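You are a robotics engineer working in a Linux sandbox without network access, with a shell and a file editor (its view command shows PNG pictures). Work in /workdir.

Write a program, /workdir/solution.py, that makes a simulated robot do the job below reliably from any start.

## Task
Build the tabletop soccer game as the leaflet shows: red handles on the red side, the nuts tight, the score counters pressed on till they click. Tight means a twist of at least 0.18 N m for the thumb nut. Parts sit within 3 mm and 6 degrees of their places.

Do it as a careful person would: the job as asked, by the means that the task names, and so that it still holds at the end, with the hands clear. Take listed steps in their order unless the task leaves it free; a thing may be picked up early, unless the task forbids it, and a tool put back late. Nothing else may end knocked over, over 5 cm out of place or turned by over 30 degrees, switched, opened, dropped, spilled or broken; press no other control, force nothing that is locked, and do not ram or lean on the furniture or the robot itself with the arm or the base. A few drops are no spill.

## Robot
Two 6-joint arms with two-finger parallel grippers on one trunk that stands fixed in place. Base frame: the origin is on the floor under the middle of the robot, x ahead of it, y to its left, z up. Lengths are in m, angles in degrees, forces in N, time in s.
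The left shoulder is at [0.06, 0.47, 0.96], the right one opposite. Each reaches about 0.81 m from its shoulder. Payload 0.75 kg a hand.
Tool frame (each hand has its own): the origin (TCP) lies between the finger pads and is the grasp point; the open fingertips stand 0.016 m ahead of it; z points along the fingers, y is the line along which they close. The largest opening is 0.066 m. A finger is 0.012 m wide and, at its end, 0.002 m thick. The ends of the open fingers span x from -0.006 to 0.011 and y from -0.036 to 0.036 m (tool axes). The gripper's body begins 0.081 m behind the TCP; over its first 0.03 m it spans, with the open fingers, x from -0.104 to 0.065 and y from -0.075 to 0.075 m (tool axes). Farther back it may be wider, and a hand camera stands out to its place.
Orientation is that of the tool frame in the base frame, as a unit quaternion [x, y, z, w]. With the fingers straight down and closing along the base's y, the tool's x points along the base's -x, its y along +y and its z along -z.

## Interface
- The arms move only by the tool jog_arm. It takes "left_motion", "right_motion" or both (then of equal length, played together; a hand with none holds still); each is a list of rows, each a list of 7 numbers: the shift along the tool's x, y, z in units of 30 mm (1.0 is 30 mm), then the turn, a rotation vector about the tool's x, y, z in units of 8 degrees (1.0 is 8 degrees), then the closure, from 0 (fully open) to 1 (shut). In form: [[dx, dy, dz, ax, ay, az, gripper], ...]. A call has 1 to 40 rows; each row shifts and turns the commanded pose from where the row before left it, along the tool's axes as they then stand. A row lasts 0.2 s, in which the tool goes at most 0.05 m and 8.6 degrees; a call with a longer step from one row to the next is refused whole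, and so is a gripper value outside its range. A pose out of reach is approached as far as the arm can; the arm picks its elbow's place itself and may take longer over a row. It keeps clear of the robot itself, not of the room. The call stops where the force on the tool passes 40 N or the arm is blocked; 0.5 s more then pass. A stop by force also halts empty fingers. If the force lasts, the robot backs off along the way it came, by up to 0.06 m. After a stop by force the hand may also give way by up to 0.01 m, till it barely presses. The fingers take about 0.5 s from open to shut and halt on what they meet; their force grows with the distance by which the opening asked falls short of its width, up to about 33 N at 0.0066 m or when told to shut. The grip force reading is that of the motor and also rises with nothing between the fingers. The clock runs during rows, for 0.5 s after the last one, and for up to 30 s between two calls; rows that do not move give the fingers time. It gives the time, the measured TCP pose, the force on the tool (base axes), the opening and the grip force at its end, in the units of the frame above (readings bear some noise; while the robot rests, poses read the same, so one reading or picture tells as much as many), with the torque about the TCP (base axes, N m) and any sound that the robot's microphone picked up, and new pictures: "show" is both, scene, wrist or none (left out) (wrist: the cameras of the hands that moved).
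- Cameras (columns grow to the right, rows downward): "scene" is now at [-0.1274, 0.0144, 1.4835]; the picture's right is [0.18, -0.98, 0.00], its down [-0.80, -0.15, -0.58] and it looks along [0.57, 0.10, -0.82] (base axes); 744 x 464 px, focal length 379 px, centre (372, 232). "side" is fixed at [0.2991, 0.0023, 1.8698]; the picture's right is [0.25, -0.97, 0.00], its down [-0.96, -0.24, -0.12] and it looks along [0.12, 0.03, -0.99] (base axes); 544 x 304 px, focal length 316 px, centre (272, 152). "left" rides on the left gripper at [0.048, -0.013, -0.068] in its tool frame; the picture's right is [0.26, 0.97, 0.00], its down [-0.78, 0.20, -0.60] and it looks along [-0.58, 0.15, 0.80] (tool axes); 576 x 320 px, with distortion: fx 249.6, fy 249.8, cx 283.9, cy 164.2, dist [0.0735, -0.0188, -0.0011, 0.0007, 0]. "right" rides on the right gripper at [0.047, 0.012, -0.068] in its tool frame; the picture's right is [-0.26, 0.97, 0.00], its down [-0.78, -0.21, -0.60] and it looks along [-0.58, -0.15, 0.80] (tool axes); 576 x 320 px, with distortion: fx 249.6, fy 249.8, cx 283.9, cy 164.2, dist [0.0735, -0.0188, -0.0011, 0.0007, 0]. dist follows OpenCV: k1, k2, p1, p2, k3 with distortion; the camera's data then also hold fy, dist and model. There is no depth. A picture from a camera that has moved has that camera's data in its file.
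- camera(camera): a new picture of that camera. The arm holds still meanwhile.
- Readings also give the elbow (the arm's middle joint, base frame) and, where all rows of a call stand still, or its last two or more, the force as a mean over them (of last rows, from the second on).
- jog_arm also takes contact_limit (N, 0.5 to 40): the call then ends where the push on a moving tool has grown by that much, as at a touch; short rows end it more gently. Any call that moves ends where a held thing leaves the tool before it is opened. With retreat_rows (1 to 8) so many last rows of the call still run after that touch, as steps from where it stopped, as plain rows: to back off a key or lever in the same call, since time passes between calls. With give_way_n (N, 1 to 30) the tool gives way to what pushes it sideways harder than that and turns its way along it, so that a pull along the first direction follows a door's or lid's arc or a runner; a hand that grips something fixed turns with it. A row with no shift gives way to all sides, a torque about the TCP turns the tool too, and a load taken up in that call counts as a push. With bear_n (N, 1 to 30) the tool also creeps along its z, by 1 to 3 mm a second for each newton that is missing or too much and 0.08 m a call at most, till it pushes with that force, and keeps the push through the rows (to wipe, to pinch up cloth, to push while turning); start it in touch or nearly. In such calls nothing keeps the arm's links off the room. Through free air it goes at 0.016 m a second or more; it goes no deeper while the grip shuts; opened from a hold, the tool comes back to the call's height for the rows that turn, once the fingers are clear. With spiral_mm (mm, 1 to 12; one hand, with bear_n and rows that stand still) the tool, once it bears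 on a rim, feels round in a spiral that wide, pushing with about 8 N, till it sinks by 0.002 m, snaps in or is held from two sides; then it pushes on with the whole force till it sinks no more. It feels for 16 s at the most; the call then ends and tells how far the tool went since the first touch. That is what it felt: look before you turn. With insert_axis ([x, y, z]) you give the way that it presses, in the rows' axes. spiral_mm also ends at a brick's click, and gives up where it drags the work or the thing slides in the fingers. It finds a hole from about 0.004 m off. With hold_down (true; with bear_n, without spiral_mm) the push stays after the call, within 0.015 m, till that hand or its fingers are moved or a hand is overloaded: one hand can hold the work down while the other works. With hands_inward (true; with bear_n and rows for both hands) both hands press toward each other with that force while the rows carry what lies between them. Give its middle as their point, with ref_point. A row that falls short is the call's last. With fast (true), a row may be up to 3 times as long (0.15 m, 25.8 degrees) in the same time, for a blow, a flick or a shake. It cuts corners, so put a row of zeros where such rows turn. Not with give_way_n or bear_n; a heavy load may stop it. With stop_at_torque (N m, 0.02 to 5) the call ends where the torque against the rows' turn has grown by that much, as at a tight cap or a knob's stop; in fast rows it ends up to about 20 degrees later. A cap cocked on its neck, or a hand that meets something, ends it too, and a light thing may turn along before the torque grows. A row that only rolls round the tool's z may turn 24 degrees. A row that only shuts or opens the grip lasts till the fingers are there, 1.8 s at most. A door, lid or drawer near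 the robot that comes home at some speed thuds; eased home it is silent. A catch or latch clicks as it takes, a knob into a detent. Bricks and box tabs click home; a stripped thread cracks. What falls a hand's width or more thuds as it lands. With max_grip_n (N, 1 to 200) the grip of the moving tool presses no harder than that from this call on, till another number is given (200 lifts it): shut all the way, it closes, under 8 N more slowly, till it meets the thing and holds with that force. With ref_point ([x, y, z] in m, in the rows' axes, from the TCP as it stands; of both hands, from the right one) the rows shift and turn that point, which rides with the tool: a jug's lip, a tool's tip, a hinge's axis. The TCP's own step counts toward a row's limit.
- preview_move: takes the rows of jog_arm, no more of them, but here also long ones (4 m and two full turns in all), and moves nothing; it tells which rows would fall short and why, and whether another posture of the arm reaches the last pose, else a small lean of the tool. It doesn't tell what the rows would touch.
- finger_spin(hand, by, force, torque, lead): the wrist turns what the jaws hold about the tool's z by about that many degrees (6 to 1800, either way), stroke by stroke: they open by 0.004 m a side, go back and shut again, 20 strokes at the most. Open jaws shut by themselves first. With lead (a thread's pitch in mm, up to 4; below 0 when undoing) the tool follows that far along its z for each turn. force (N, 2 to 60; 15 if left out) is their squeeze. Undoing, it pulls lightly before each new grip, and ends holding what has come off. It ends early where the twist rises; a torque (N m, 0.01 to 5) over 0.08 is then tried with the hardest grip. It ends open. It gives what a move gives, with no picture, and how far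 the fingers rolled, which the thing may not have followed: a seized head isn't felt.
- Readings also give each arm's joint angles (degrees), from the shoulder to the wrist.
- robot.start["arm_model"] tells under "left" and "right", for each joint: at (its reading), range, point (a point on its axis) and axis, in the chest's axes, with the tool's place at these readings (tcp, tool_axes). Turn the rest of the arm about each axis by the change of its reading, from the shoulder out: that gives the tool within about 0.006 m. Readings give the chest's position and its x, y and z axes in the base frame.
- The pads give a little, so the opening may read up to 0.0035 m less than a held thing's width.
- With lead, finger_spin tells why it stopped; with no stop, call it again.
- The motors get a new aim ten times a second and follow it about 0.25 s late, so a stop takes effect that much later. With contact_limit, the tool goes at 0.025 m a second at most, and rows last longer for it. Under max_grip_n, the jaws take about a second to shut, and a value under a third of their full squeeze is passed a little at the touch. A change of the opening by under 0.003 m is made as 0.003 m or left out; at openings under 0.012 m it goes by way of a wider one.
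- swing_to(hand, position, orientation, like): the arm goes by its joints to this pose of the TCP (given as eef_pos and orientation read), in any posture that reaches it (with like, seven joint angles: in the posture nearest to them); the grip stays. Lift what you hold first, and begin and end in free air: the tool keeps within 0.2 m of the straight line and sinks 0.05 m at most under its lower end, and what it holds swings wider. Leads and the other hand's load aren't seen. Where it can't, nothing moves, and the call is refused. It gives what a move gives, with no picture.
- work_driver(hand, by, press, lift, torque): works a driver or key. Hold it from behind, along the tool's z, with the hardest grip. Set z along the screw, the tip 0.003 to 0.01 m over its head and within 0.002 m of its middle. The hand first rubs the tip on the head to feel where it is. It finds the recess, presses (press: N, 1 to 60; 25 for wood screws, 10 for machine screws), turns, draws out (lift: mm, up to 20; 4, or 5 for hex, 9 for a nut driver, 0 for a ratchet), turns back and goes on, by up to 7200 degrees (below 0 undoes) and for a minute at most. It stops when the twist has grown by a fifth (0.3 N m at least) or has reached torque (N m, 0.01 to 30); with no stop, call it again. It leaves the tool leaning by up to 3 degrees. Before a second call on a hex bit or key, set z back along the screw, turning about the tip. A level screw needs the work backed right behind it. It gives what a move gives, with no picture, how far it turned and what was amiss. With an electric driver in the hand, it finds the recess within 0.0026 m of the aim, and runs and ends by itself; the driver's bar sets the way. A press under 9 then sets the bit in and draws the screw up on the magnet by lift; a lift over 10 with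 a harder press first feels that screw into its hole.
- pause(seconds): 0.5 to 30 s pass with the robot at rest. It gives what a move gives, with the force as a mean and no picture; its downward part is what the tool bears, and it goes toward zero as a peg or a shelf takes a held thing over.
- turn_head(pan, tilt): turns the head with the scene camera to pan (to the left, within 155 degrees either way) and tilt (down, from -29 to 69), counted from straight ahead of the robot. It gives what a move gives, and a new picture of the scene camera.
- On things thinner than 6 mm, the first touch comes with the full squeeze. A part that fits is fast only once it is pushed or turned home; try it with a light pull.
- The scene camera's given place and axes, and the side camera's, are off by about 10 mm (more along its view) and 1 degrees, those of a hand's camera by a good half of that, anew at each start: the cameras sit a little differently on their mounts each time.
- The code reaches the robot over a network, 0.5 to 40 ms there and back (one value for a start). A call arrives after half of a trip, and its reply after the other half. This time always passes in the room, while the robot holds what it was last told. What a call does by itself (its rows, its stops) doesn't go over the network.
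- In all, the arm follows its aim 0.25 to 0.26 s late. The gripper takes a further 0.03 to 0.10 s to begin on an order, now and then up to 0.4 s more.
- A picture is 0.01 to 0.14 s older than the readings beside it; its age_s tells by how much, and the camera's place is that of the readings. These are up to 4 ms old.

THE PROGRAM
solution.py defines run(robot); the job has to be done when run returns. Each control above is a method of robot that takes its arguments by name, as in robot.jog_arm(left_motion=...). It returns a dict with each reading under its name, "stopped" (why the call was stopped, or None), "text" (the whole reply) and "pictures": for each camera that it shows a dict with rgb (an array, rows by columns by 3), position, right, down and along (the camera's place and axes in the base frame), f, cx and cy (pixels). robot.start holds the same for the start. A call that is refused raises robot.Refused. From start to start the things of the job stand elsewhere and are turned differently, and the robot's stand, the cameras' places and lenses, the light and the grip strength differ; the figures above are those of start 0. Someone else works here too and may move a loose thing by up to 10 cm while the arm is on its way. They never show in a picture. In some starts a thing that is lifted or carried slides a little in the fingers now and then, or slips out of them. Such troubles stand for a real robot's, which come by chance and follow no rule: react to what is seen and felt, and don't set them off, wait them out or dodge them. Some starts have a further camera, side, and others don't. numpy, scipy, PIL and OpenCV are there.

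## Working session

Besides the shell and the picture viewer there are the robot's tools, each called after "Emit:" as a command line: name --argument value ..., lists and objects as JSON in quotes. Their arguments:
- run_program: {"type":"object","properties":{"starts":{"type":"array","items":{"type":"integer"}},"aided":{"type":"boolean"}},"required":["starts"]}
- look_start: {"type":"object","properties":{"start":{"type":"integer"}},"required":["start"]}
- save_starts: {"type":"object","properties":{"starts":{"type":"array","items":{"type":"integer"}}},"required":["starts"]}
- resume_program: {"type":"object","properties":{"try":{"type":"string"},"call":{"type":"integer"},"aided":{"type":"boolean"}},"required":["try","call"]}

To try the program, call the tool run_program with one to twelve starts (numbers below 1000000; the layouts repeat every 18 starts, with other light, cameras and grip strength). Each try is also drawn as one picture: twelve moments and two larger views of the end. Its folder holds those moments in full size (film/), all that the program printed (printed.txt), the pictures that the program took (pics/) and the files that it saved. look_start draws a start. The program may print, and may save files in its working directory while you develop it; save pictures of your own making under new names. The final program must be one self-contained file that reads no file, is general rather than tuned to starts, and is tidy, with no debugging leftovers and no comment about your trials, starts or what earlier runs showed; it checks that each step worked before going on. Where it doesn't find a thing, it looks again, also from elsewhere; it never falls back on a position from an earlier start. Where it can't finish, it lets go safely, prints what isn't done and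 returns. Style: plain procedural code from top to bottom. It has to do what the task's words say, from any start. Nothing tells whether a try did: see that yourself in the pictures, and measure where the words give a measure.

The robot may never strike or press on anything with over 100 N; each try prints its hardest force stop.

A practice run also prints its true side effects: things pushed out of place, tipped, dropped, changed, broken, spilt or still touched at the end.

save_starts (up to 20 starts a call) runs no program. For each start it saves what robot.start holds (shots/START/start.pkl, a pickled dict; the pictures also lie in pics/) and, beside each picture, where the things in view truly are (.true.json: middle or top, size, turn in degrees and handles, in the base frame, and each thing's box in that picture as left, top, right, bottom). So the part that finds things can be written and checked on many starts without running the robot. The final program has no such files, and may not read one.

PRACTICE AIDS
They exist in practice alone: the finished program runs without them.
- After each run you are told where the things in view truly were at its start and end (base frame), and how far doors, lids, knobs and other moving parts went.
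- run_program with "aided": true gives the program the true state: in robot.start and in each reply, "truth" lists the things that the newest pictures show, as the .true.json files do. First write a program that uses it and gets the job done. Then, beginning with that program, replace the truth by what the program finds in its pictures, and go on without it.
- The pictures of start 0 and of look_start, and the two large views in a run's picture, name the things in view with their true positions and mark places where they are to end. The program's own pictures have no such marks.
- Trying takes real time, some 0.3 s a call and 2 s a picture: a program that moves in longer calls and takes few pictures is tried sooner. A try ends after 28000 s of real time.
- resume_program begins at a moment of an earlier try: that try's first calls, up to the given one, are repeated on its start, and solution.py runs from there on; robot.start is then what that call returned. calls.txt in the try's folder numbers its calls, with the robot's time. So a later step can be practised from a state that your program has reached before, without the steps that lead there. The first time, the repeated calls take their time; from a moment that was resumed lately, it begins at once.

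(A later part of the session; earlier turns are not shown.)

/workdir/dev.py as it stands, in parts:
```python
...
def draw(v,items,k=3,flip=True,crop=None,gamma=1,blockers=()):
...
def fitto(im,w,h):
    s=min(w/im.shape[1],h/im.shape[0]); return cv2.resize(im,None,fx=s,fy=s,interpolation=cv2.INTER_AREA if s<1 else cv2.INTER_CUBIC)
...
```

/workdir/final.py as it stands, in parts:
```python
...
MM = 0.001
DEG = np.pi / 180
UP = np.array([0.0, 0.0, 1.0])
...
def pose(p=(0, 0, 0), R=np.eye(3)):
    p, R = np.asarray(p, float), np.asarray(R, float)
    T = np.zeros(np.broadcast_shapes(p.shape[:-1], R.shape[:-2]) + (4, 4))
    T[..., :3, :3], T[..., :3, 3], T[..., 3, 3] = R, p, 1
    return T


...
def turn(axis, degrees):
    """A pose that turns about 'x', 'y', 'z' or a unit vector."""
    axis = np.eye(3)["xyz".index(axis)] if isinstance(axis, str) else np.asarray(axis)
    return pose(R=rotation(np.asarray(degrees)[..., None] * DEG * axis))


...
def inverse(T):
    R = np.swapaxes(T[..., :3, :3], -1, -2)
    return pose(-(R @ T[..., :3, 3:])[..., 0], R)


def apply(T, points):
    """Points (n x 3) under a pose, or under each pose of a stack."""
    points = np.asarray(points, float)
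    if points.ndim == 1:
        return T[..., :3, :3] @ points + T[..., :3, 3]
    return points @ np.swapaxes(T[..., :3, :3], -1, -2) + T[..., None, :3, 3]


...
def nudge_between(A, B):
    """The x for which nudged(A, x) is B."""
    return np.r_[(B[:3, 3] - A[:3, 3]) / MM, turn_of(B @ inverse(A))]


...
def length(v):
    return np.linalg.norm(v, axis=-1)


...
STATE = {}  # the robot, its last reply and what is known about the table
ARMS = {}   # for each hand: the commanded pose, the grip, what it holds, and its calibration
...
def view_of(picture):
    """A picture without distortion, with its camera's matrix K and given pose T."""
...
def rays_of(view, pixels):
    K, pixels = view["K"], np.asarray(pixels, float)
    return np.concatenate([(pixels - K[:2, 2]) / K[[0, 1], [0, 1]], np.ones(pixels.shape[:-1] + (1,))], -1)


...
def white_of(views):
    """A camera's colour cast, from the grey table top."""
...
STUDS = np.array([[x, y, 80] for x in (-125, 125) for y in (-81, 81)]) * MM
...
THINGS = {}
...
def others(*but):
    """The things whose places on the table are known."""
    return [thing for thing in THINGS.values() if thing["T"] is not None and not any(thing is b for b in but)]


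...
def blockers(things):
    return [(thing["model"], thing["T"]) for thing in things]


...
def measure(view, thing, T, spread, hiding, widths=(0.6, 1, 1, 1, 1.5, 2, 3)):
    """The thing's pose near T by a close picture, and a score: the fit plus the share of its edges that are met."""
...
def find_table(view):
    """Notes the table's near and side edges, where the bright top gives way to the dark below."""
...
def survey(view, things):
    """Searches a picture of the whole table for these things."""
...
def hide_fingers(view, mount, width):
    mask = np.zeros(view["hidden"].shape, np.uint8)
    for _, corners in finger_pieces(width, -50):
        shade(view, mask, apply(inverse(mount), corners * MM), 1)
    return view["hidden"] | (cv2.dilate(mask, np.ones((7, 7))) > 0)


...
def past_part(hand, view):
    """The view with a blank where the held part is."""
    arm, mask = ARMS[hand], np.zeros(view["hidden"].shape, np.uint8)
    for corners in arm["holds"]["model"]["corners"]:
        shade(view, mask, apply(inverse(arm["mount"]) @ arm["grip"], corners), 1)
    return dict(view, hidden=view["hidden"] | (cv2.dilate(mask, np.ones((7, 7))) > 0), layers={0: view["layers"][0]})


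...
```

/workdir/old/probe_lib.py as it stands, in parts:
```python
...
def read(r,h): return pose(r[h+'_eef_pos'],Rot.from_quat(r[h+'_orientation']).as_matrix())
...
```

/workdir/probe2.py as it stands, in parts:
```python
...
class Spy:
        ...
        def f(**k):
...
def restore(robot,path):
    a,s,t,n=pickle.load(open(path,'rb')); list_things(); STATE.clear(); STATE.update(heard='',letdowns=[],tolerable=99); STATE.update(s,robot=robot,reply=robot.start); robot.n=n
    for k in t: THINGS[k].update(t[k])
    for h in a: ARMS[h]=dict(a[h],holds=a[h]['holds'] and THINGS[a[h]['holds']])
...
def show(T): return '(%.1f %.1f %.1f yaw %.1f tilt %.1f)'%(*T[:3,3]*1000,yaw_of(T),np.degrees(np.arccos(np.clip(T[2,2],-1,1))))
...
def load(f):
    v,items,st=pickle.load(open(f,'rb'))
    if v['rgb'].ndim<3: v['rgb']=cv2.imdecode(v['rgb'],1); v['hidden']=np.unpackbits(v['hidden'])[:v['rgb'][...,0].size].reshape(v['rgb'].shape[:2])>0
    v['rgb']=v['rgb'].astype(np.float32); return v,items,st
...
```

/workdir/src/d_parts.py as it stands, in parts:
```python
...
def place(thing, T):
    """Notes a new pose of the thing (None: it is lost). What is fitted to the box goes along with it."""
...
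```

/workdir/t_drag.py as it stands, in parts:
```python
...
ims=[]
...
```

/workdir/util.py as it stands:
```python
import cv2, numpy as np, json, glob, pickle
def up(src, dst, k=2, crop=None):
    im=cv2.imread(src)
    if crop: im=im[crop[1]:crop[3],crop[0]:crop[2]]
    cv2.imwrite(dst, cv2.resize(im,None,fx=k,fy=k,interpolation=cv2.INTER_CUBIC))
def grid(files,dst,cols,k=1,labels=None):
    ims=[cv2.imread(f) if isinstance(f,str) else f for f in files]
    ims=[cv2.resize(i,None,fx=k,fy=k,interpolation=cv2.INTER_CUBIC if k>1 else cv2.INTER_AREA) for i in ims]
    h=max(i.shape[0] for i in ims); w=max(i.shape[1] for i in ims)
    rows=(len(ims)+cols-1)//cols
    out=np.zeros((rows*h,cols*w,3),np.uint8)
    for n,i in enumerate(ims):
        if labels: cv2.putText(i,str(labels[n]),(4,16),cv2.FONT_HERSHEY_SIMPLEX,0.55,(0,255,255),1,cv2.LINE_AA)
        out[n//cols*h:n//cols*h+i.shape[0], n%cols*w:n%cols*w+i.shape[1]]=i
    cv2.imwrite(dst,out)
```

```bash
cd /workdir && cat src/ii_box.py; cat src/f_moving.py
```

```text
# ---------------------------------------------------------------- bringing the box within reach

HANDLE_ENDS = np.array([[x, y, 0] for x in (-95, 95) for y in (-154, 154)]) * MM


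def stud_distances(boxes):
    """For each hand, pose of the box and stud: how far the stud is from the shoulder."""
    return np.array([length((apply(boxes, STUDS) - shoulder(hand))[..., :2]) for hand in HANDS])


def unhandiness(boxes):
    """How far each pose of the box is from lying across the robot's front, on the table,
    with every stud in easy reach and with room for the rods' handles."""
    cost = np.interp(stud_distances(boxes).min(0).max(-1), [0.54, 0.63, 0.83], [0, 3.6, 30])
    cost += 4 * ramp(STATE["front"] - apply(boxes, BOX_RIM)[..., 0].min(-1), TABLE_RIM, 0.04) ** 2
    cost += 3 * ramp(apply(boxes, HANDLE_ENDS)[..., 0].min(-1) - DECK_EDGE[0], 0.023, -0.007) ** 2
    return cost + 2 * np.abs(boxes[..., 1, 3]) + 2 * np.abs(boxes[..., 0, 0])


def riders():
    """The parts that lie on the box without being fitted yet, each with its pose in the box's frame."""
    box = THINGS["box"]["T"]
    return {part["name"]: inverse(box) @ part["T"] for part in loose() if distance_from_box(box, middle_of(part)) == 0}


def box_ways(around):
    """Ways (stacks of poses) to places where the box lies handier, clear of the things around, each with its cost."""
    box = THINGS["box"]
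    room = cv2.distanceTransform((heights_of(around) < TABLE + MM).astype(np.uint8), cv2.DIST_L2, 5) * CELL

    def crowding(poses, overhang):
        rim = apply(poses, BOX_RIM)
        edges = np.minimum(rim[..., 0] - STATE["front"] + overhang, STATE["front"] + 0.42 - rim[..., 0])
        return np.square(ramp(np.minimum(room[cells_of(rim)], edges + 0.02), 0.02, 0)).max(-1)

    start, at_present = np.r_[box["T"][:2, 3], yaw_of(box["T"])], unhandiness(box["T"])
    ends = np.array([[x, y, start[2] + wrapped(across + skew - start[2])]
                     for x in np.arange(max(STATE["front"] + 0.08, DECK_EDGE[0] + 0.183), STATE["front"] + 0.25, 0.005)
                     for y in np.arange(-0.25, 0.25, 0.01) for across in (-90, 90) for skew in (-16, -8, 0, 8, 16)])
    poses = shift(ends[:, 0], ends[:, 1], TABLE) @ turn("z", ends[:, 2])
    cost = unhandiness(poses) + 8 * crowding(poses, 0) + 2 * length(ends[:, :2] - start[:2]) + np.abs(ends[:, 2] - start[2]) / 200
    u = np.linspace(0, 1, 31)[:, None]
    bends = np.mgrid[-0.06:0.061:0.015, -0.06:0.061:0.015, :1].reshape(3, -1).T
    ways = []
    for k in np.argsort(cost)[:min(24, np.sum(cost < at_present - 0.5))]:
        shares = np.stack([np.c_[u ** p, u ** q, u ** r] for p, q, r in ((1, 1, 1), (2, 1, 1), (3, 3, 1), (1, 3, 1), (1, 1, 2))])
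        tracks = (start + shares * (ends[k] - start))[:, None] + np.sin(np.pi * u) * bends[:, None]
        tracks = tracks.reshape(-1, len(u), 3)
        poses = shift(tracks[..., 0], tracks[..., 1], TABLE) @ turn("z", tracks[..., 2])
        left, right = stud_distances(poses).max(2)
        stretch = np.maximum(left, right[:, ::-1]).min(1)
        crowded, travelled = crowding(poses, 0.04), length(np.diff(tracks[..., :2], axis=1)).sum(1)
        effort = 20 * crowded.mean(1) + 3 * ramp(crowded.max(1) - crowded[:, 0], 0.3, 1) + 3 * travelled + 2 * ramp(stretch, 0.64, 0.74)
        if cost[k] + effort.min() < at_present + 1.5:
            ways.append((cost[k] + effort.min(), poses[effort.argmin()]))
    return ways


def in_way(parts, way):
    """The parts that the box would come close to."""
    distances = [distance_from_box(way, apply(part["T"], part["corners"])).min(1) for part in parts]
    return [part for part, distance in zip(parts, distances) if distance.min() < min(18 * MM, distance[0] - 3 * MM)]


def box_holds(way):
    """Each hand's tool poses as far along the way as the arms can go, and how awkward that is.
    A hand holds a stud of its own, which can turn between the fingers, or, once the rails are on, the rail beside it."""
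    railed, yaws = THINGS["rail 1"]["fitted"], yaw_of(way)[:, None]
    spots, wide, tools, costs = apply(way, STUDS * [0.64 if railed else 1, 1, 1]), obstacles(THINGS["box"])[2], {}, {}
    for hand in HANDS:
        outward = spots - shoulder(hand)
        heading = np.arctan2(outward[..., 1], outward[..., 0]) / DEG
        heading = yaws + 180 * np.round((heading - yaws)[0] / 180) if railed else heading
        tools[hand] = pose(spots) @ pointing(heading, np.arange(0, 46, 5.0)[:, None, None]) @ shift(-2.5 * MM, 0, -11 * MM)
        cost = strain(hand, tools[hand]) + np.linspace(0, 0.5, 10)[:, None, None]
        cost += 5 * ramp(gap(wide, tools[hand].reshape(-1, 4, 4), BODY_POINTS), 0.015, 0).reshape(cost.shape)
        costs[hand] = np.maximum.accumulate(cost, 1)
    apart = np.minimum.accumulate(spots[:, :, None, 1] - spots[:, None, :, 1]) > 0.08
    total = costs["left"].min(0)[:, :, None] + costs["right"].min(0)[:, None, :] + np.linspace(15, 0, len(way))[:, None, None]
    total = np.where(apart, total + 50 * (0.3 - length(STUDS[:, None] - STUDS)), np.inf)
    last, *chosen = np.unravel_index(total.argmin(), total.shape)
    return total.min(), {hand: tools[hand][costs[hand][:, last, k].argmin(), :last + 1, k] for hand, k in zip(HANDS, chosen)}


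def drag_box(way, holds):
    """Takes the box with both hands and slides it along the way. The shoulders' swing is soft, so its command is made to lead."""
    box = THINGS["box"]
    for hand in HANDS:
        set_opening(hand, 0.036)
        travel(hand, raised(holds[hand][0], 0.03))
    for hand in HANDS:
        T, score = measure(wrist_view(hand), box, box["T"], np.diag([3, 3, 1.5, 0.4, 0.4, 1]), blockers(others(box)))
        moved = (apply(T, STUDS) - apply(box["T"], STUDS))[length(apply(box["T"], STUDS) - holds[hand][0, :3, 3]).argmin()]
        print("  stud", hand, round(score, 2), moved / MM)  # DEV
        if score < least_score(box) - 0.15 or length(moved) > 0.008:
            raise RuntimeError("the box isn't where it was")
        settle(hand, pose(moved) @ holds[hand][0], 1.5)
    for hand in HANDS:
        set_opening(hand, 0)
    lead, riding = {hand: np.zeros(6) for hand in HANDS}, riders()
    for k in [*range(1, len(holds["left"])), -1, -1]:
        if min(opening(hand) for hand in HANDS) < 0.002:
            break
        wanted = {hand: joints_for(hand, holds[hand][k]) for hand in HANDS}
        follow({hand: [wanted[hand] + lead[hand]] for hand in HANDS}, rest=False, free=False)
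        for hand in HANDS:
            lead[hand][0] = np.clip(0.8 * (lead[hand] + wanted[hand] - read_joints(hand))[0], -6, 6)
        place(box, way[:len(holds["left"])][k])
        box["checked"] = False
        for name, T in riding.items():
            THINGS[name].update(T=box["T"] @ T, checked=False)
    for hand in HANDS:
        relax(hand)
    for hand in HANDS:
        set_opening(hand, 0.036)
    for hand in HANDS:
        park(hand)


def set_aside(part, way):
    """Takes a part out of the box's way."""
    part["asides"] += 1
    if locate(part):
        hop = plan_hop(part, with_rests=False, box_way=way)
        print("aside", part["name"], hop["hand"], round(hop["cost"], 1), tiltof(hop["before"] @ hop["grasp"]), tiltof(hop["after"] @ hop["grasp"]), "w%d" % (hop["width"] / MM), show(hop["after"]))  # DEV
        pick_up(part, hop)
        set_down(hop["hand"], hop["after"])


def bring_box():
    """One step toward having the box where the hands can turn a nut on every stud. True if it is there."""
    box = THINGS["box"]
    if not locate(box):
        raise RuntimeError("the box isn't to be seen")
    place(box, levelled(box["T"]))
    around = [thing for thing in others(box) if not thing["fitted"] and thing["name"] not in riders()]
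    small = [part for part in around if part["kind"] in ("nut", "counter") and part["asides"] < 2]
    ways = box_ways(around) + box_ways([thing for thing in around if not any(thing is part for part in small)])
    options = [(cost + 0.7 * len(in_way(small, way)), way, *box_holds(way)) for cost, way in ways]
    options = [option for option in options if np.isfinite(option[2])]
    if not options:
        return True
    _, way, _, holds = min(options, key=lambda option: option[0] + 0.3 * option[2])
    print("drag to", show(way[-1]), len(holds["left"]), "reach %.3f" % stud_distances(way[-1]).min(0).max(), [p["name"] for p in in_way(small, way)])  # DEV
    if in_way(small, way):
        set_aside(in_way(small, way)[0], way)
    else:
        for hand in HANDS:
            park(hand)
        drag_box(way, holds)
    return False


# ---------------------------------------------------------------- keeping clear of things

def gripper_points():
    """Points on the shut fingers (with the side that each opens to) and on the gripper's body."""
    sections = [finger_section(z, 0) for z in (16, 12, 7, 1, -6, -14, -23, -33, -45, -58, -70)]
    finger = np.vstack(sections + [(s[[0, 1]] + s[[2, 3]]) / 2 for s in sections[3:]])
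    plate = [(x, y, z) for x in (-40, -20, 0, 20, 40) for y in range(-75, 76, 25) for z in (-81, -111, -141) if z == -81 or abs(x) == 40]
    motor = [(x, y, z) for x in (-104, -82, -60) for y in (-25, 0, 25) for z in (-83, -115, -145, -175)]
    camera = [(x, y, z) for x in (32, 48, 65) for y in (-30, -10, 10, 30) for z in (-60, -85, -110)]
    wrist = lathe([(-140, 45), (-175, 45), (-210, 45), (-245, 45)], sides=8)
    return (np.vstack([finger, finger * [1, -1, 1]]) * MM, np.repeat([[0, 1, 0], [0, -1, 0]], len(finger), 0),
            np.vstack([plate, motor, camera, wrist]) * MM)


FINGER_POINTS, FINGER_SIDES, BODY_POINTS = gripper_points()
DECK_EDGE = np.array([0.182, 0, 0.865])
OVER_PARTS = TABLE + 0.075


def obstacles(*but):
    """Height maps with three widths of margin. The widest also holds the robot's own deck and the leaflet at the back."""
    heights = heights_of(others(*but))
    wide = widened(heights, 12)
    wide[cells_of(np.array([STATE["front"] + 0.44, 0]))[0]:] = TABLE + 0.32
    wide[:cells_of(DECK_EDGE)[0]] = DECK_EDGE[2]
    return widened(heights, 2), widened(heights, 6), wide


def gap(heights, tools, points):
    """How high the lowest of the points stays over the map, for each tool pose."""
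    gaps = [np.zeros(0)]
    for part in np.array_split(tools, len(tools) // 400 + 1):
        spots = apply(part, points)
        gaps.append((spots[..., 2] - heights[cells_of(spots)]).min(-1))
    return np.concatenate(gaps)


def fingers_at(width):
    return FINGER_POINTS + FINGER_SIDES * width / 2


def held_pose(hand):
    return tool_pose(hand) @ ARMS[hand]["grip"]


def letdown_cost(tools):
    """Makes poses dear that are close to one at which something has gone wrong."""
    cost = np.zeros(len(tools))
    for T in STATE["letdowns"]:
        cost += 2 * (length(tools[:, :3, 3] - T[:3, 3]) < 0.04) * ((tools[:, :3, :3] * T[:3, :3]).sum((1, 2)) > 2.8)
    return cost


def travel(hand, T):
    """Takes the tool to T: up as far as is needed, across by the joints, and down. Loads go low, empty hands high."""
    regain_aim(hand)
    arm, here, wide = ARMS[hand], tool_pose(hand), obstacles()[2]
    points = np.vstack([BODY_POINTS, fingers_at(opening(hand))])
    if arm["holds"] is None:
        wide = np.maximum(wide, OVER_PARTS)
    else:
        points = np.vstack([points, apply(arm["grip"], arm["holds"]["model"]["p"][::12])])
    routes = []
    for level in np.arange(min(here[2, 3], T[2, 3]), max(here[2, 3], T[2, 3], 1.0) + 0.01, 0.01):
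        A, B = raised(here, max(level - here[2, 3], 0)), raised(T, max(level - T[2, 3], 0))
        across = sweep(hand, A, B)
        routes.append((min(gap(wide, arm_pose(hand, sweep(hand, A, B, 3)), points).min(), 0.018), -level, A, across, B))
    _, _, A, across, B = max(routes, key=lambda route: route[:2])
    arm["bound for"] = T
    follow({hand: np.vstack([joints_for(hand, line(here, A, 0.02)), across - arm["offsets"], joints_for(hand, line(B, T, 0.02))])})


def park(hand):
    """Moves the hand out of the way of the other hand and of the scene camera."""
    spot = shift(0.3, 0.5 * SIDE[hand], 1.05) @ pointing(0, 0)
    if length(tool_pose(hand)[:3, 3] - spot[:3, 3]) > 0.03:
        travel(hand, spot)


def other_hand(hand):
    return HANDS[hand == "left"]


# ---------------------------------------------------------------- looking with the hands' cameras

def hide_fingers(view, mount, width):
    mask = np.zeros(view["hidden"].shape, np.uint8)
    for _, corners in finger_pieces(width, -50):
        shade(view, mask, apply(inverse(mount), corners * MM), 1)
    return view["hidden"] | (cv2.dilate(mask, np.ones((7, 7))) > 0)


def wrist_picture(hand):
    """A new picture of the hand's camera, with the joint readings that belong to it."""
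    command({hand: [ARMS[hand]["aim"]]}, show="wrist")
    view = view_of(STATE["reply"]["pictures"][hand])
    view["joints"] = read_joints(hand)
    return view


def wrist_view(hand):
    arm, view = ARMS[hand], wrist_picture(hand)
    view["tool"] = arm_pose(hand, view["joints"] + arm["offsets"])
    view.update(T=view["tool"] @ arm["mount"], white=arm["white"], hidden=hide_fingers(view, arm["mount"], opening(hand)))
    return view


def viewpoints(hand, target, points, distances, but=()):
    """Tool poses whose camera has the target beside the fingers, with a cost that grows where the points don't show."""
    arm = ARMS[hand]
    heading, tilt, roll, distance = (g.ravel() for g in np.meshgrid(range(0, 360, 30), (0, 15, 30, 45), range(0, 360, 30), distances))
    R = pointing(heading, tilt, roll)
    ray = rays_of(arm["lens"], [arm["lens"]["K"][0, 2], 70])
    spot = apply(arm["mount"], distance[:, None] * ray / length(ray))
    tools = pose(target - (R[:, :3, :3] @ spot[..., None])[..., 0]) @ R
    cost = 2 * strain(hand, tools) + 4 * distance + letdown_cost(tools)
    usable = np.isfinite(cost) & ((tilt > 0) | (heading == 0))
    usable[usable] = gap(np.maximum(obstacles()[2], OVER_PARTS), tools[usable], np.vstack([BODY_POINTS, fingers_at(OPEN)])) > 0.02
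    tools, cost = tools[usable], cost[usable]
    if not len(tools):
        return np.eye(4)[None], np.array([np.inf])
    cameras = tools @ arm["mount"]
    sight = cameras[:, None, :3, 3] - points
    steps = points[:, None] + sight[:, :, None] * np.linspace(0.04, 0.6, 20)[:, None]
    unseen = (heights_of(others(*but))[cells_of(steps)] > steps[..., 2]).any(-1)
    unseen |= at_pixels(hide_fingers(arm["lens"], arm["mount"], OPEN), project(arm["lens"], apply(inverse(cameras), points)))
    slope = np.arccos(sight[..., 2].mean(1) / length(sight.mean(1))) / DEG
    way = np.abs(arm_joints(hand, tools) - read_joints(hand)).max(1)
    return tools, cost + 5 * unseen.mean(1) + ((slope - 22) / 25) ** 2 + way / 500


def look_at(points, distance, but=()):
    """A picture of the points, from about this far, by the hand that sees them best."""
    options = {hand: viewpoints(hand, points.mean(0), points, distance + np.array([0, 0.04, 0.08]), but) for hand in HANDS}
    hand = min(HANDS, key=lambda hand: options[hand][1].min())
    tools, cost = options[hand]
    if not np.isfinite(cost.min()):
        return None
    park(other_hand(hand))
    travel(hand, tools[cost.argmin()])
    set_opening(hand, OPEN)
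    return wrist_view(hand)


def look_for(thing):
    """Takes a close look at where the thing was last seen, and more from elsewhere until it is sure. True if it is found."""
    for attempt, within in enumerate((0.035, 0.14, 0.035)):
        near, size = apply(thing["T"], thing["anchor"]), length(thing["corners"] - thing["middle"]).max()
        view = look_at(sample_points(thing, thing["T"]), 0.16 + 0.5 * size + 0.4 * (within - 0.035), [thing])
        if view is None:
            break
        score = recognise(view, thing, near, within)
        print("look", thing["name"], round(score, 2), show(thing["T"]))  # DEV
        take_in(view, thing)
        keep(view, "look " + thing["name"], [(t, t["T"]) for t in others()])  # DEV
        found = score > least_score(thing)
        sure = length(apply(thing["T"], thing["anchor"]) - near) < 0.025 and (thing["kind"] != "goal" or length(thing["facing"]) > 0.1)
        if found and (sure or attempt == 2):
            return True
        if not found and attempt:
            break
        thing["checked"] = False
        STATE["letdowns"].append(view["tool"])
    forget(thing)
    return False


def locate(thing):
    """Finds the thing with a hand's camera: where it was, where the head's camera sees it, or anywhere on the table."""
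    likely = next((middle_of(other) for other in (thing, THINGS["board"]) if other["T"] is not None), UP)
    if thing["T"] is not None and look_for(thing):
        return True
    for hand in HANDS:
        park(hand)
    survey(scene_view(), [thing])
    if thing["T"] is not None and look_for(thing):
        return True
    thing["misses"] += 1
    spots = np.mgrid[0.06:0.4:0.15, STATE["right"] + 0.12:STATE["left"] - 0.08:0.17, :1].reshape(3, -1).T + [STATE["front"], 0, TABLE]
    for spot in sorted(spots, key=lambda spot: length(spot - likely)):
        view = look_at(spot + block(-60, 60, -70, 70, 15, 16) * MM, 0.22)
        if view is not None:
            take_in(view)
            keep(view, "sweep " + thing["name"], [(t, t["T"]) for t in others()])  # DEV
            if thing["T"] is not None and look_for(thing):
                return True
    return False


# ---------------------------------------------------------------- calibration: joint offsets and camera mounts

def adjust(sightings, finger_poses):
    """Finds the joints' offsets, the cameras' mounts and the box's pose that agree best with what the cameras saw."""
    box, start = THINGS["box"], THINGS["box"]["T"]

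    def unpack(x):
        arms = {hand: (y[:6], nudged(ARMS[hand]["given mount"], y[6:])) for hand, y in zip(HANDS, (x[:12], x[12:24]))}
        return arms, nudged(shift(*start[:2, 3], TABLE) @ turn("z", yaw_of(start)), [x[24], x[25], 0, 0, 0, x[26]])

    def misses(x):
        arms, B = unpack(x)
        return np.array([nudge_between(B, arm_pose(hand, q + arms[hand][0]) @ arms[hand][1] @ C) for hand, q, C in sightings])

    def residuals(x):
        fingers = [nudge_between(np.eye(4), unpack(x)[0][hand][1] @ C) / [0.2, 0.2, 0.5, 0.4, 0.4, 0.1] for hand, C in finger_poses.items()]
        usual = np.tile([2] * 6 + [10] * 3 + [0.7] * 3, 2)
        return np.r_[(misses(x) / [0.7, 0.7, 0.7, 0.2, 0.2, 0.15]).ravel(), np.ravel(fingers), x[:24] / usual, x[24:] / 50]

    x = least_squares(residuals, np.zeros(27), loss="soft_l1", ftol=1e-4).x
    arms, box["T"] = unpack(x)
    for hand in HANDS:
        ARMS[hand]["offsets"], ARMS[hand]["mount"] = arms[hand]
    return length(misses(x)[:, :3])


def varied_views(hand, count=7):
    """Pictures of the box from postures that differ as much as they can."""
    box = THINGS["box"]
    tools, cost = viewpoints(hand, middle_of(box) + [0, 0.03 * SIDE[hand], 0], sample_points(box, box["T"]), (0.2, 0.25), [box])
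    tools = tools[(cost < cost.min() + 2.5) & (tools[:, 2, 3] > TABLE + 0.15)]
    joints = arm_joints(hand, tools) / [15, 15, 25, 30, 25, 80]
    chosen = [length(joints - joints.mean(0)).argmin()]
    while len(chosen) < count:
        chosen.append(length(joints[:, None] - joints[chosen]).min(1).argmax())
    views = []
    for k in sorted(chosen, key=lambda k: joints[k, 5]):
        travel(hand, tools[k])
        views.append(wrist_picture(hand))
    park(hand)
    return views


def calibrate():
    """The readings are some degrees off. Pictures of the box and of the fingers show by how much. True if they agree."""
    box, sightings, finger_poses, right_way_round = THINGS["box"], [], {}, 0
    fingers = solid(finger_pieces(OPEN, -20), 1)
    for hand in HANDS:
        arm, views = ARMS[hand], varied_views(hand)
        blend = dict(views[0], rgb=np.mean([view["rgb"] for view in views], 0), T=arm["given mount"], layers={})
        spread = np.diag([8, 8, 8, 0.6, 0.6, 0.6])
        T = refine([blend], fingers, search(blend, fingers, np.eye(4), spread, rounds=3)[0], spread, expected=np.eye(4))[0]
        finger_poses[hand] = inverse(blend["T"]) @ T
        arm["mount"] = inverse(finger_poses[hand])
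        for view in views:
            view.update(T=arm_pose(hand, view["joints"] + arm["offsets"]) @ arm["mount"], hidden=hide_fingers(view, arm["mount"], OPEN))
        arm["white"] = white_of(views)
        while views:
            view = views.pop()
            view.update(T=arm_pose(hand, view["joints"] + arm["offsets"]) @ arm["mount"], white=arm["white"])
            spread = np.diag([15, 15, 8, 2, 2, 3])
            T, fit = search(view, box["model"], box["T"], spread, rounds=3)
            T, met, _ = refine([view], box["model"], T, spread)
            if fit > 0.5 and met > 0.6:
                sightings.append((hand, view["joints"], inverse(view["T"]) @ T))
                misses = adjust(sightings, finger_poses)
                right_way_round += match(view, box["model"], T, (), 1500) - match(view, box["model"], T @ turn("z", 180), (), 1500)
    print("way round", right_way_round)  # DEV
    place(box, box["T"] @ turn("z", 180 * (right_way_round < 0)))
    return all(sum(miss < 2.5 for miss, sighting in zip(misses, sightings) if sighting[0] == hand) >= 5 for hand in HANDS) if sightings else False
```

```bash
cd /workdir && ls runs | tail -30 | tr '\n' ' '; ls runs/047_start134/*.pkl | grep ck_ | tr '\n' ' '; cat src/d_parts.py | sed -n 1,200p | grep -n "STUDS\|BOX_RIM\|def seats_of\|def seating\|def levelled" ; grep -n "def levelled" -A8 src/*.py; grep -n "def feel" -A32 src/*.py; grep -n "def relax" -A14 src/*.py; grep -n "def seats_of" -A22 src/*.py
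```

```text
045_start122 045_start96 045_start97 046_start105 046_start15 046_start87 047_start123 047_start126 047_start127 047_start129 047_start130 047_start131 047_start134 047_start135 047_start137 047_start139 047_start141 047_start143 048_start147 048_start149 048_start150 048_start151 048_start152 048_start154 048_start156 048_start158 048_start159 048_start160 048_start161 048_start162 runs/047_start134/ck_blue_counter.pkl runs/047_start134/ck_blue_goal.pkl runs/047_start134/ck_blue_keeper_rod.pkl runs/047_start134/ck_blue_striker_rod.pkl runs/047_start134/ck_box.pkl runs/047_start134/ck_cal.pkl runs/047_start134/ck_nut_1.pkl runs/047_start134/ck_nut_2.pkl runs/047_start134/ck_nut_3.pkl runs/047_start134/ck_nut_4.pkl runs/047_start134/ck_rail_1.pkl runs/047_start134/ck_rail_2.pkl runs/047_start134/ck_red_counter.pkl runs/047_start134/ck_red_goal.pkl runs/047_start134/ck_red_keeper_rod.pkl runs/047_start134/ck_red_striker_rod.pkl runs/047_start134/ck_stock.pkl 5:STUDS = np.array([[x, y, 80] for x in (-125, 125) for y in (-81, 81)]) * MM
6:BOX_RIM = np.array([[x, y, 0] for x in np.linspace(-167, 167, 23) for y in np.linspace(-87, 87, 13) if abs(x) == 167 or abs(y) == 87]) * MM
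137:def levelled(T):
143:    return length(np.maximum(np.abs(apply(inverse(poses), points)) - BOX_RIM.max(0), 0)[..., :2])
src/d_parts.py:137:def levelled(T):
src/d_parts.py-138-    return shift(*T[:2, 3], TABLE) @ turn("z", yaw_of(T))
src/d_parts.py-139-
src/d_parts.py-140-
src/d_parts.py-141-def distance_from_box(poses, points):
src/d_parts.py-142-    """For each pose of the box and each point: how far the point lies beside the box."""
src/d_parts.py-143-    return length(np.maximum(np.abs(apply(inverse(poses), points)) - BOX_RIM.max(0), 0)[..., :2])
src/d_parts.py-144-
src/d_parts.py-145-
src/b_arms.py:183:def feel(hand, z, give=2.5, step=1.5, first=0):
src/b_arms.py-184-    """Lowers the tool to the height z in short steps, until it is held back by about `give` mm (2 to 3 N each).
src/b_arms.py-185-    The lag and the push that it has while it sinks freely are only the joints' friction."""
src/b_arms.py-186-    start, free_lag, free_push = tool_pose(hand), 4.5, 4
src/b_arms.py-187-    ARMS[hand]["planned"] = read_joints(hand)
src/b_arms.py-188-    trace = []  # DEV
src/b_arms.py-189-    way = (start[2, 3] - z) / MM
src/b_arms.py-190-    for down in np.arange(min(max(first, step), way), way + 6, step):
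src/b_arms.py-191-        follow({hand: [joints_for(hand, raised(start, -down * MM))]}, rest=False, free=False)
src/b_arms.py-192-        lag, push = (tool_pose(hand) - start)[2, 3] / MM + down, STATE["reply"][hand + "_ft_force"][2]
src/b_arms.py-193-        trace.append("%.1f/%.0f" % (lag, push))  # DEV
src/b_arms.py-194-        free_lag, free_push = np.clip(lag, 0, free_lag), np.clip(push, 1.5, free_push)
src/b_arms.py-195-        if down - lag > way - 1 or lag - free_lag + min((push - free_push) / 2, give + 1) > give + 2:
src/b_arms.py-196-            break
src/b_arms.py-197-    print("    feel", *trace[-8:], "drift", nudge_between(start, tool_pose(hand))[:2].round(1))  # DEV
src/b_arms.py-198-
src/b_arms.py-199-
src/b_arms.py-200-def relax(hand):
src/b_arms.py-201-    """Takes the push off the tool where it stands."""
src/b_arms.py-202-    ARMS[hand].update(planned=read_joints(hand), way=np.zeros(6))
src/b_arms.py-203-    follow({hand: [read_joints(hand)]}, rest=False, free=False)
src/b_arms.py-204-
src/b_arms.py-205-
src/b_arms.py-206-def set_opening(hand, width, force=200):
src/b_arms.py-207-    ARMS[hand]["closure"] = float(np.clip(1 - width / OPEN, 0, 1))
src/b_arms.py-208-    command({hand: [ARMS[hand]["aim"]] * 4}, max_grip_n=force)
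src/b_arms.py-209-
src/b_arms.py-210-
src/b_arms.py-211-def regain_aim(hand):
src/b_arms.py-212-    """Tells the arm to be where it is, so that its command is known again: a stop loses it, and long reaches make it drift."""
src/b_arms.py-213-    for _ in range(3):
src/b_arms.py-214-        kept = ARMS[hand]["aim"]
src/b_arms.py-215-        lose_aim(hand)
src/b_arms.py:200:def relax(hand):
src/b_arms.py-201-    """Takes the push off the tool where it stands."""
src/b_arms.py-202-    ARMS[hand].update(planned=read_joints(hand), way=np.zeros(6))
src/b_arms.py-203-    follow({hand: [read_joints(hand)]}, rest=False, free=False)
src/b_arms.py-204-
src/b_arms.py-205-
src/b_arms.py-206-def set_opening(hand, width, force=200):
src/b_arms.py-207-    ARMS[hand]["closure"] = float(np.clip(1 - width / OPEN, 0, 1))
src/b_arms.py-208-    command({hand: [ARMS[hand]["aim"]] * 4}, max_grip_n=force)
src/b_arms.py-209-
src/b_arms.py-210-
src/b_arms.py-211-def regain_aim(hand):
src/b_arms.py-212-    """Tells the arm to be where it is, so that its command is known again: a stop loses it, and long reaches make it drift."""
src/b_arms.py-213-    for _ in range(3):
src/b_arms.py-214-        kept = ARMS[hand]["aim"]
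src/h_planning.py:56:def seats_of(thing):
src/h_planning.py-57-    """Where the leaflet puts such a part, in the box's frame."""
src/h_planning.py-58-    kind, red = thing["kind"], thing["name"].startswith("red")
src/h_planning.py-59-    if kind == "rail":
src/h_planning.py-60-        return [shift(0, y, 68 * MM) for y in STUDS[:2, 1]]
src/h_planning.py-61-    if kind == "nut":
src/h_planning.py-62-        return [shift(x, y, 80 * MM) for x, y, _ in STUDS]
src/h_planning.py-63-    if kind == "rod":
src/h_planning.py-64-        return [turn("z", 0 if red else 180) @ shift((32 if "striker" in thing["name"] else -95) * MM, 0, 56 * MM)]
src/h_planning.py-65-    goal = turn("z", 180 if red else 0) @ shift(125 * MM, 0, 10 * MM)
src/h_planning.py-66-    return [goal if kind == "goal" else goal @ shift(19 * MM, 0, 64 * MM)]
src/h_planning.py-67-
src/h_planning.py-68-
src/h_planning.py-69-def free_seats(thing):
src/h_planning.py-70-    taken = [other["seat"] for other in THINGS.values() if other["fitted"] and other["kind"] == thing["kind"]]
src/h_planning.py-71-    return [seat for seat in seats_of(thing) if not any(np.allclose(seat, other) for other in taken)]
src/h_planning.py-72-
src/h_planning.py-73-
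src/h_planning.py-74-def seating(thing):
src/h_planning.py-75-    """The free seat that the part is nearest to, and how far (mm) the part is from it: across, and above."""
src/h_planning.py-76-    points, options = np.array(KEY_POINTS[thing["kind"]]) * MM, []
src/h_planning.py-77-    for seat in free_seats(thing):
src/h_planning.py-78-        for miss in (apply(thing["T"], points) - apply(THINGS["box"]["T"] @ seat @ symmetries_of(thing), points)) / MM:
```

```bash
cd /workdir && cat > t_152.py <<'E'
from dev import *
import json
class R: start={}
restore(R,'runs/047_start134/ck_nut_3.pkl')
D='runs/048_start152/pics/'
def pic(p):
    d=json.load(open(p+'.json')); d['rgb']=cv2.imread(p+'.png')[:,:,::-1].copy(); return view_of(d)
print('ref box',show(THINGS['box']['T']),'front',STATE['front'])
sv=pic(D+'1989_scene'); sv['white']=white_of([sv]); find_table(sv); print('front',STATE['front'])
box=THINGS['box']; 
for t in THINGS.values():
    if not t['fitted'] and t is not box: t['T']=None
survey(sv,[box]); print('box',show(box['T']),apply(box['T'],STUDS).round(3))
views=[pic(D+'%d_right'%n) for n in (1920,1922,1933,1944,1955,1965)]
w=white_of([pic(f[:-4]) for f in sorted(glob.glob(D+'*_right.png'))[:7]])
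nut=[t for t in THINGS.values() if t['kind']=='nut' and not t['fitted']][0]
mount=ARMS['right']['mount']; ims=[]
B=box['T']; N=None
stud=STUDS[np.argmin(apply(B,STUDS)[:,0]-apply(B,STUDS)[:,1])]
for k,v in enumerate(views):
    v['white']=w; v['hidden']=hide_fingers(v,mount,0.026)
    tool=v['T']@inverse(mount)
    if N is None:
        c=apply(v['T'],rays_of(v,[282,139])/length(rays_of(v,[282,139]))*0.088)
        N0=pose(c-UP*0.0075); N,s=measure(v,nut,N0,np.diag([6,6,6,5,5,30]),(),(1,1,2,2,3)); grip=inverse(v['T'])@N
    N,s=measure(v,nut,v['T']@grip,np.diag([2,2,2,2,2,1]),())
    ARMS['right'].update(holds=nut,grip=mount@inverse(v['T'])@N)
    pv=past_part('right',v)
    if k==0:
        best=max((measure(pv,box,pose(np.array([dx,dy,0]))@B,np.diag([10,10,6,1.5,1.5,2]),blockers(others(box)),(1,2)) for dx in (-.015,0,.015) for dy in (-.015,0,.015)),key=lambda r:r[1]); B=best[0]
    B,sb=measure(pv,box,B,np.diag([3,3,3,1.5,1.5,1]),blockers(others(box)))
    print(k,round(s,2),round(sb,2),'box',show(B),'stud',apply(B,stud).round(4),'nut rel',((apply(inverse(B),N[:3,3])-stud)/MM-[0,0,9]).round(1),nudge_between(B,N)[3:5].round(1),'tilt',(B[:2,2]/DEG).round(1))
    ims.append(fitto(draw(v,[(nut['model'],N),(box['model'],B)],2,flip=False,gamma=.7,blockers=blockers(others())),780,1000))
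grid(ims,'v/v.png',2)
E
python t_152.py
```

```text
ref box (372.2 42.4 740.7 yaw 89.9 tilt 0.1) front 0.29000000000000004
front 0.31000000000000005
    forget box (372.2 42.4 740.7 yaw 89.9 tilt 0.1)
box (374.7 8.5 740.0 yaw 91.3 tilt 0.0) [[ 0.46 -0.12  0.82]
 [ 0.3  -0.12  0.82]
 [ 0.45  0.14  0.82]
 [ 0.29  0.13  0.82]]
0 1.77 1.1 box (357.9 -12.5 730.3 yaw 86.2 tilt 1.3) stud [0.28 0.12 0.81] nut rel [11.3 -5.5 42.4] [-2.4 -1.5] tilt [-1.2  0.3]
1 1.78 1.06 box (356.6 -10.1 728.7 yaw 86.1 tilt 3.3) stud [0.28 0.12 0.81] nut rel [17.2 -7.6 14.8] [-4.5  0.5] tilt [-1.7 -2.8]
2 1.76 0.88 box (355.8 -10.2 729.4 yaw 86.1 tilt 2.6) stud [0.28 0.12 0.81] nut rel [15.9 -8.3 -3.3] [-4.7  0.5] tilt [-1.2 -2.3]
3 1.71 0.82 box (356.4 -10.5 729.6 yaw 86.7 tilt 2.7) stud [0.28 0.12 0.81] nut rel [18.5 -5.  -5.6] [-6.2  0.2] tilt [-0.5 -2.6]
4 1.7 0.93 box (356.2 -6.8 724.6 yaw 86.9 tilt 2.9) stud [0.28 0.12 0.81] nut rel [17.4 -4.1 -1.3] [-5.3  1.3] tilt [-0.2 -2.9]
5 1.79 0.92 box (356.7 -7.2 725.0 yaw 87.0 tilt 2.8) stud [0.28 0.12 0.81] nut rel [14.4 -3.6 -3.2] [-6.1 -0.1] tilt [-0.9 -2.6]
```

View /workdir/v/v.png

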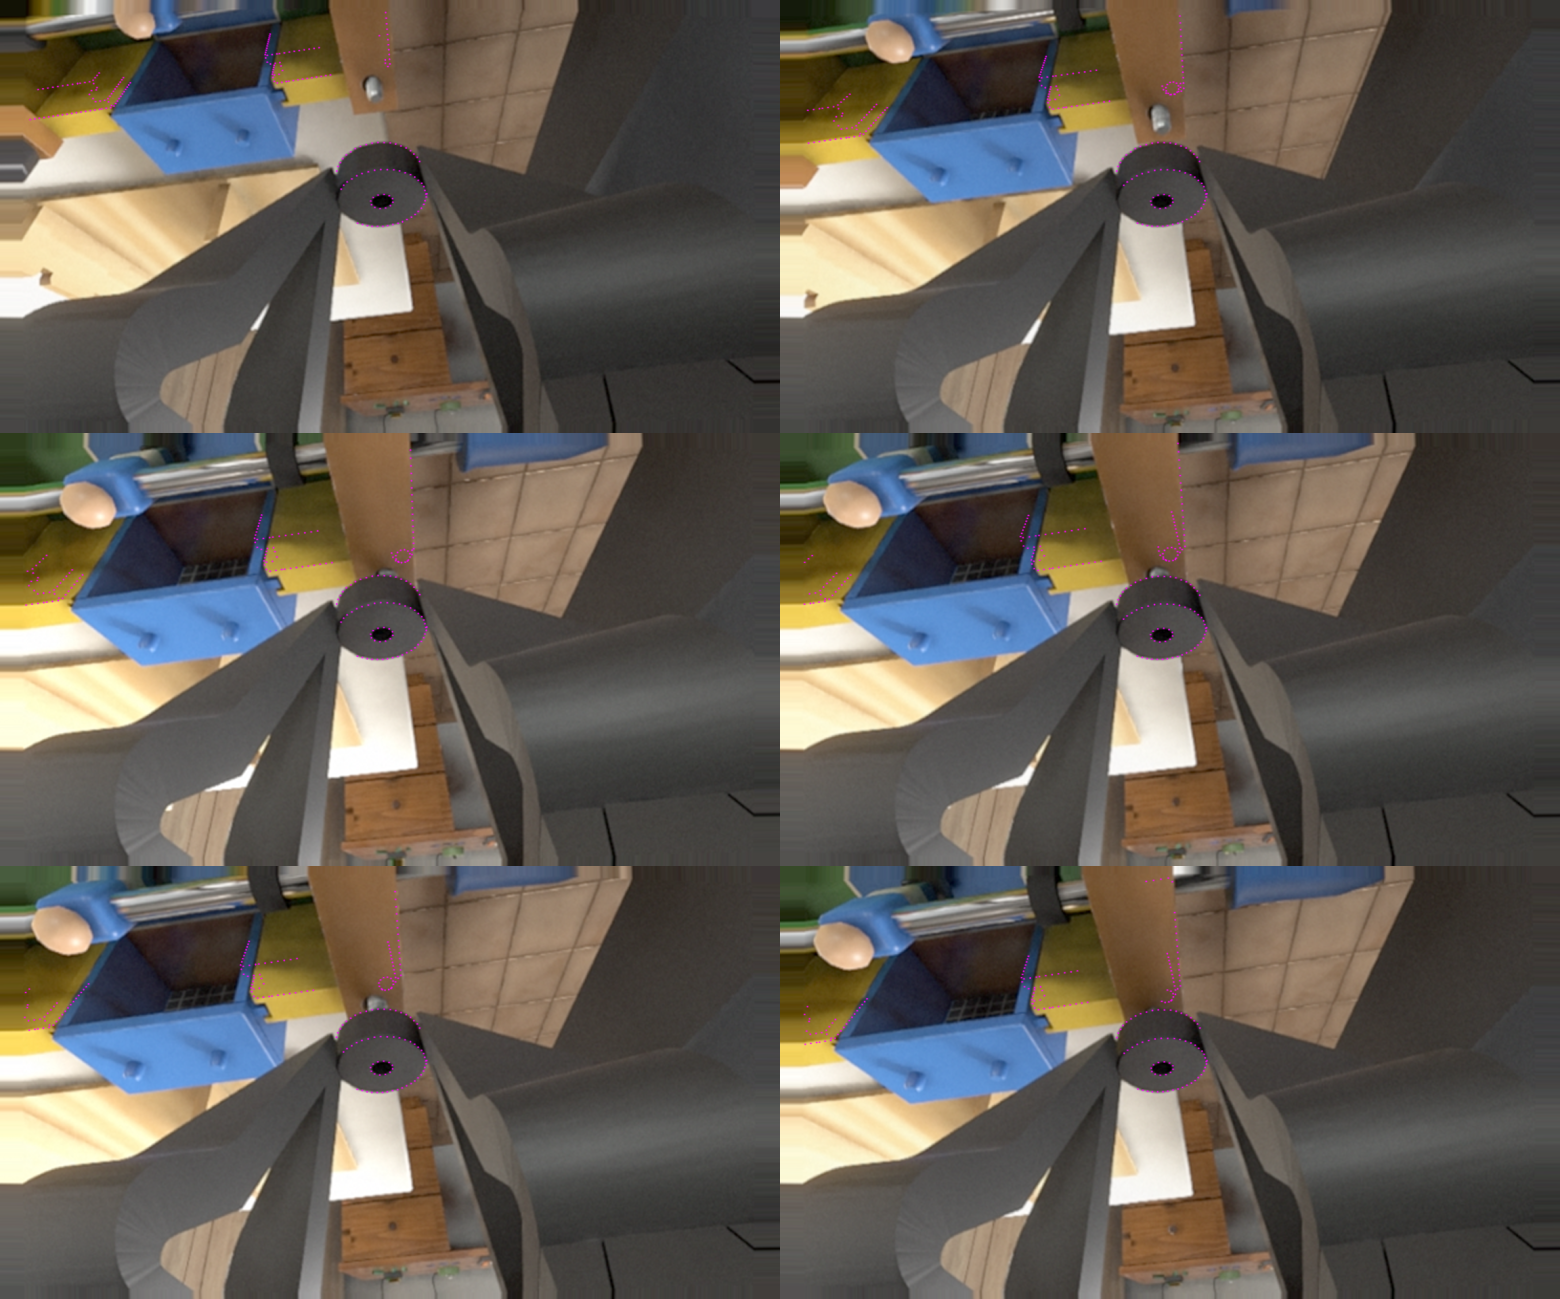

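```bash
cd /workdir && grep -n "^def place" -A14 src/d_parts.py; grep -n "^def blockers" -A6 src/*.py;  grep -n "^def box_model\|^def box_pieces" -A32 src/d_parts.py | head -60; python - <<'E'
s=open('t_152.py').read()
a=s.index("    if k==0:"); b=s.index("    print(k,round(s,2)")
s=s[:a]+'''    if k==0:
        ray=rays_of(v,[275.5,61]); ray=ray/length(ray); cands=[]
        for d in np.arange(.12,.18,.006):
            for yaw in (84,88,92):
                R0=turn('z',yaw); T0=pose(apply(v['T'],ray*d)-apply(R0,stud))@R0
                place(box,T0); cands.append(measure(pv,box,T0,np.diag([3,3,3,1.5,1.5,1.5]),blockers(others(box)),(1,)))
        B=max(cands,key=lambda r:r[1])[0]; print(sorted(round(c[1],2) for c in cands)[-6:])
    for _ in range(2):
        place(box,B); B,sb=measure(pv,box,B,np.diag([3,3,3,1.2,1.2,1]),blockers(others(box)))
    place(box,B)
'''+s[b:]
s=s.replace("[(nut['model'],N),(box['model'],B)]","[(nut['model'],N),(box['model'],B)]+[(t['model'],t['T']) for t in others(box) if t['kind'] in ('goal','rail')]")
open('t_152.py','w').write(s)
E
python t_152.py
```

```text
163:def place(thing, T):
164-    """Notes a new pose of the thing (None: it is lost). What is fitted to the box goes along with it."""
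165-    thing["T"] = T
166-    if thing["kind"] == "box":
167-        if T is not None:
168-            STATE["blue end"] = T[:3, 0]
169-        for part in THINGS.values():
170-            if part["fitted"]:
171-                part["T"] = None if T is None else T @ part["seat"]
172-
173-
174-def blockers(things):
175-    return [(thing["model"], thing["T"]) for thing in things]
176-
177-
src/d_parts.py:174:def blockers(things):
src/d_parts.py-175-    return [(thing["model"], thing["T"]) for thing in things]
src/d_parts.py-176-
src/d_parts.py-177-
src/d_parts.py-178-def doubt(thing, T, mm):
src/d_parts.py-179-    """A spread for the thing's pose (a matrix): shifts, and turns about its own axes, that move it by about `mm`."""
src/d_parts.py-180-    radii = np.array([length(np.delete(thing["corners"] - thing["middle"], k, 1)).max() for k in range(3)])
ref box (372.2 42.4 740.7 yaw 89.9 tilt 0.1) front 0.29000000000000004
front 0.31000000000000005
    forget box (372.2 42.4 740.7 yaw 89.9 tilt 0.1)
box (374.7 8.5 740.0 yaw 91.3 tilt 0.0) [[ 0.46 -0.12  0.82]
 [ 0.3  -0.12  0.82]
 [ 0.45  0.14  0.82]
 [ 0.29  0.13  0.82]]
[np.float64(1.45), np.float64(1.47), np.float64(1.48), np.float64(1.51), np.float64(1.52), np.float64(1.53)]
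0 1.77 1.56 box (360.5 -3.9 737.1 yaw 87.4 tilt 4.2) stud [0.29 0.13 0.81] nut rel [-4.2 -0.8 40.6] [-1.5 -6.4] tilt [1.3 4. ]
1 1.78 1.52 box (360.8 -2.6 737.7 yaw 87.6 tilt 4.2) stud [0.29 0.13 0.81] nut rel [-1.1 -2.  17.9] [-1.8 -7.4] tilt [1.5 3.9]
2 1.76 1.6 box (361.3 -1.4 737.5 yaw 87.7 tilt 4.3) stud [0.29 0.13 0.81] nut rel [-0.8 -3.5  0.4] [-1.9 -6.8] tilt [1.5 4. ]
3 1.71 1.54 box (361.0 -1.6 737.6 yaw 87.8 tilt 4.2) stud [0.29 0.13 0.81] nut rel [ 0.9 -0.9 -0.2] [-2.7 -6.7] tilt [1.5 4. ]
4 1.7 1.57 box (360.3 -1.0 737.3 yaw 88.1 tilt 4.3) stud [0.29 0.13 0.81] nut rel [ 2.5 -0.5 -0.2] [-1.6 -5.6] tilt [1.7 3.9]
5 1.79 1.46 box (360.4 -1.0 736.9 yaw 88.1 tilt 4.2) stud [0.29 0.13 0.81] nut rel [-0.4  0.4 -2.6] [-2.9 -7.2] tilt [1.4 3.9]
```

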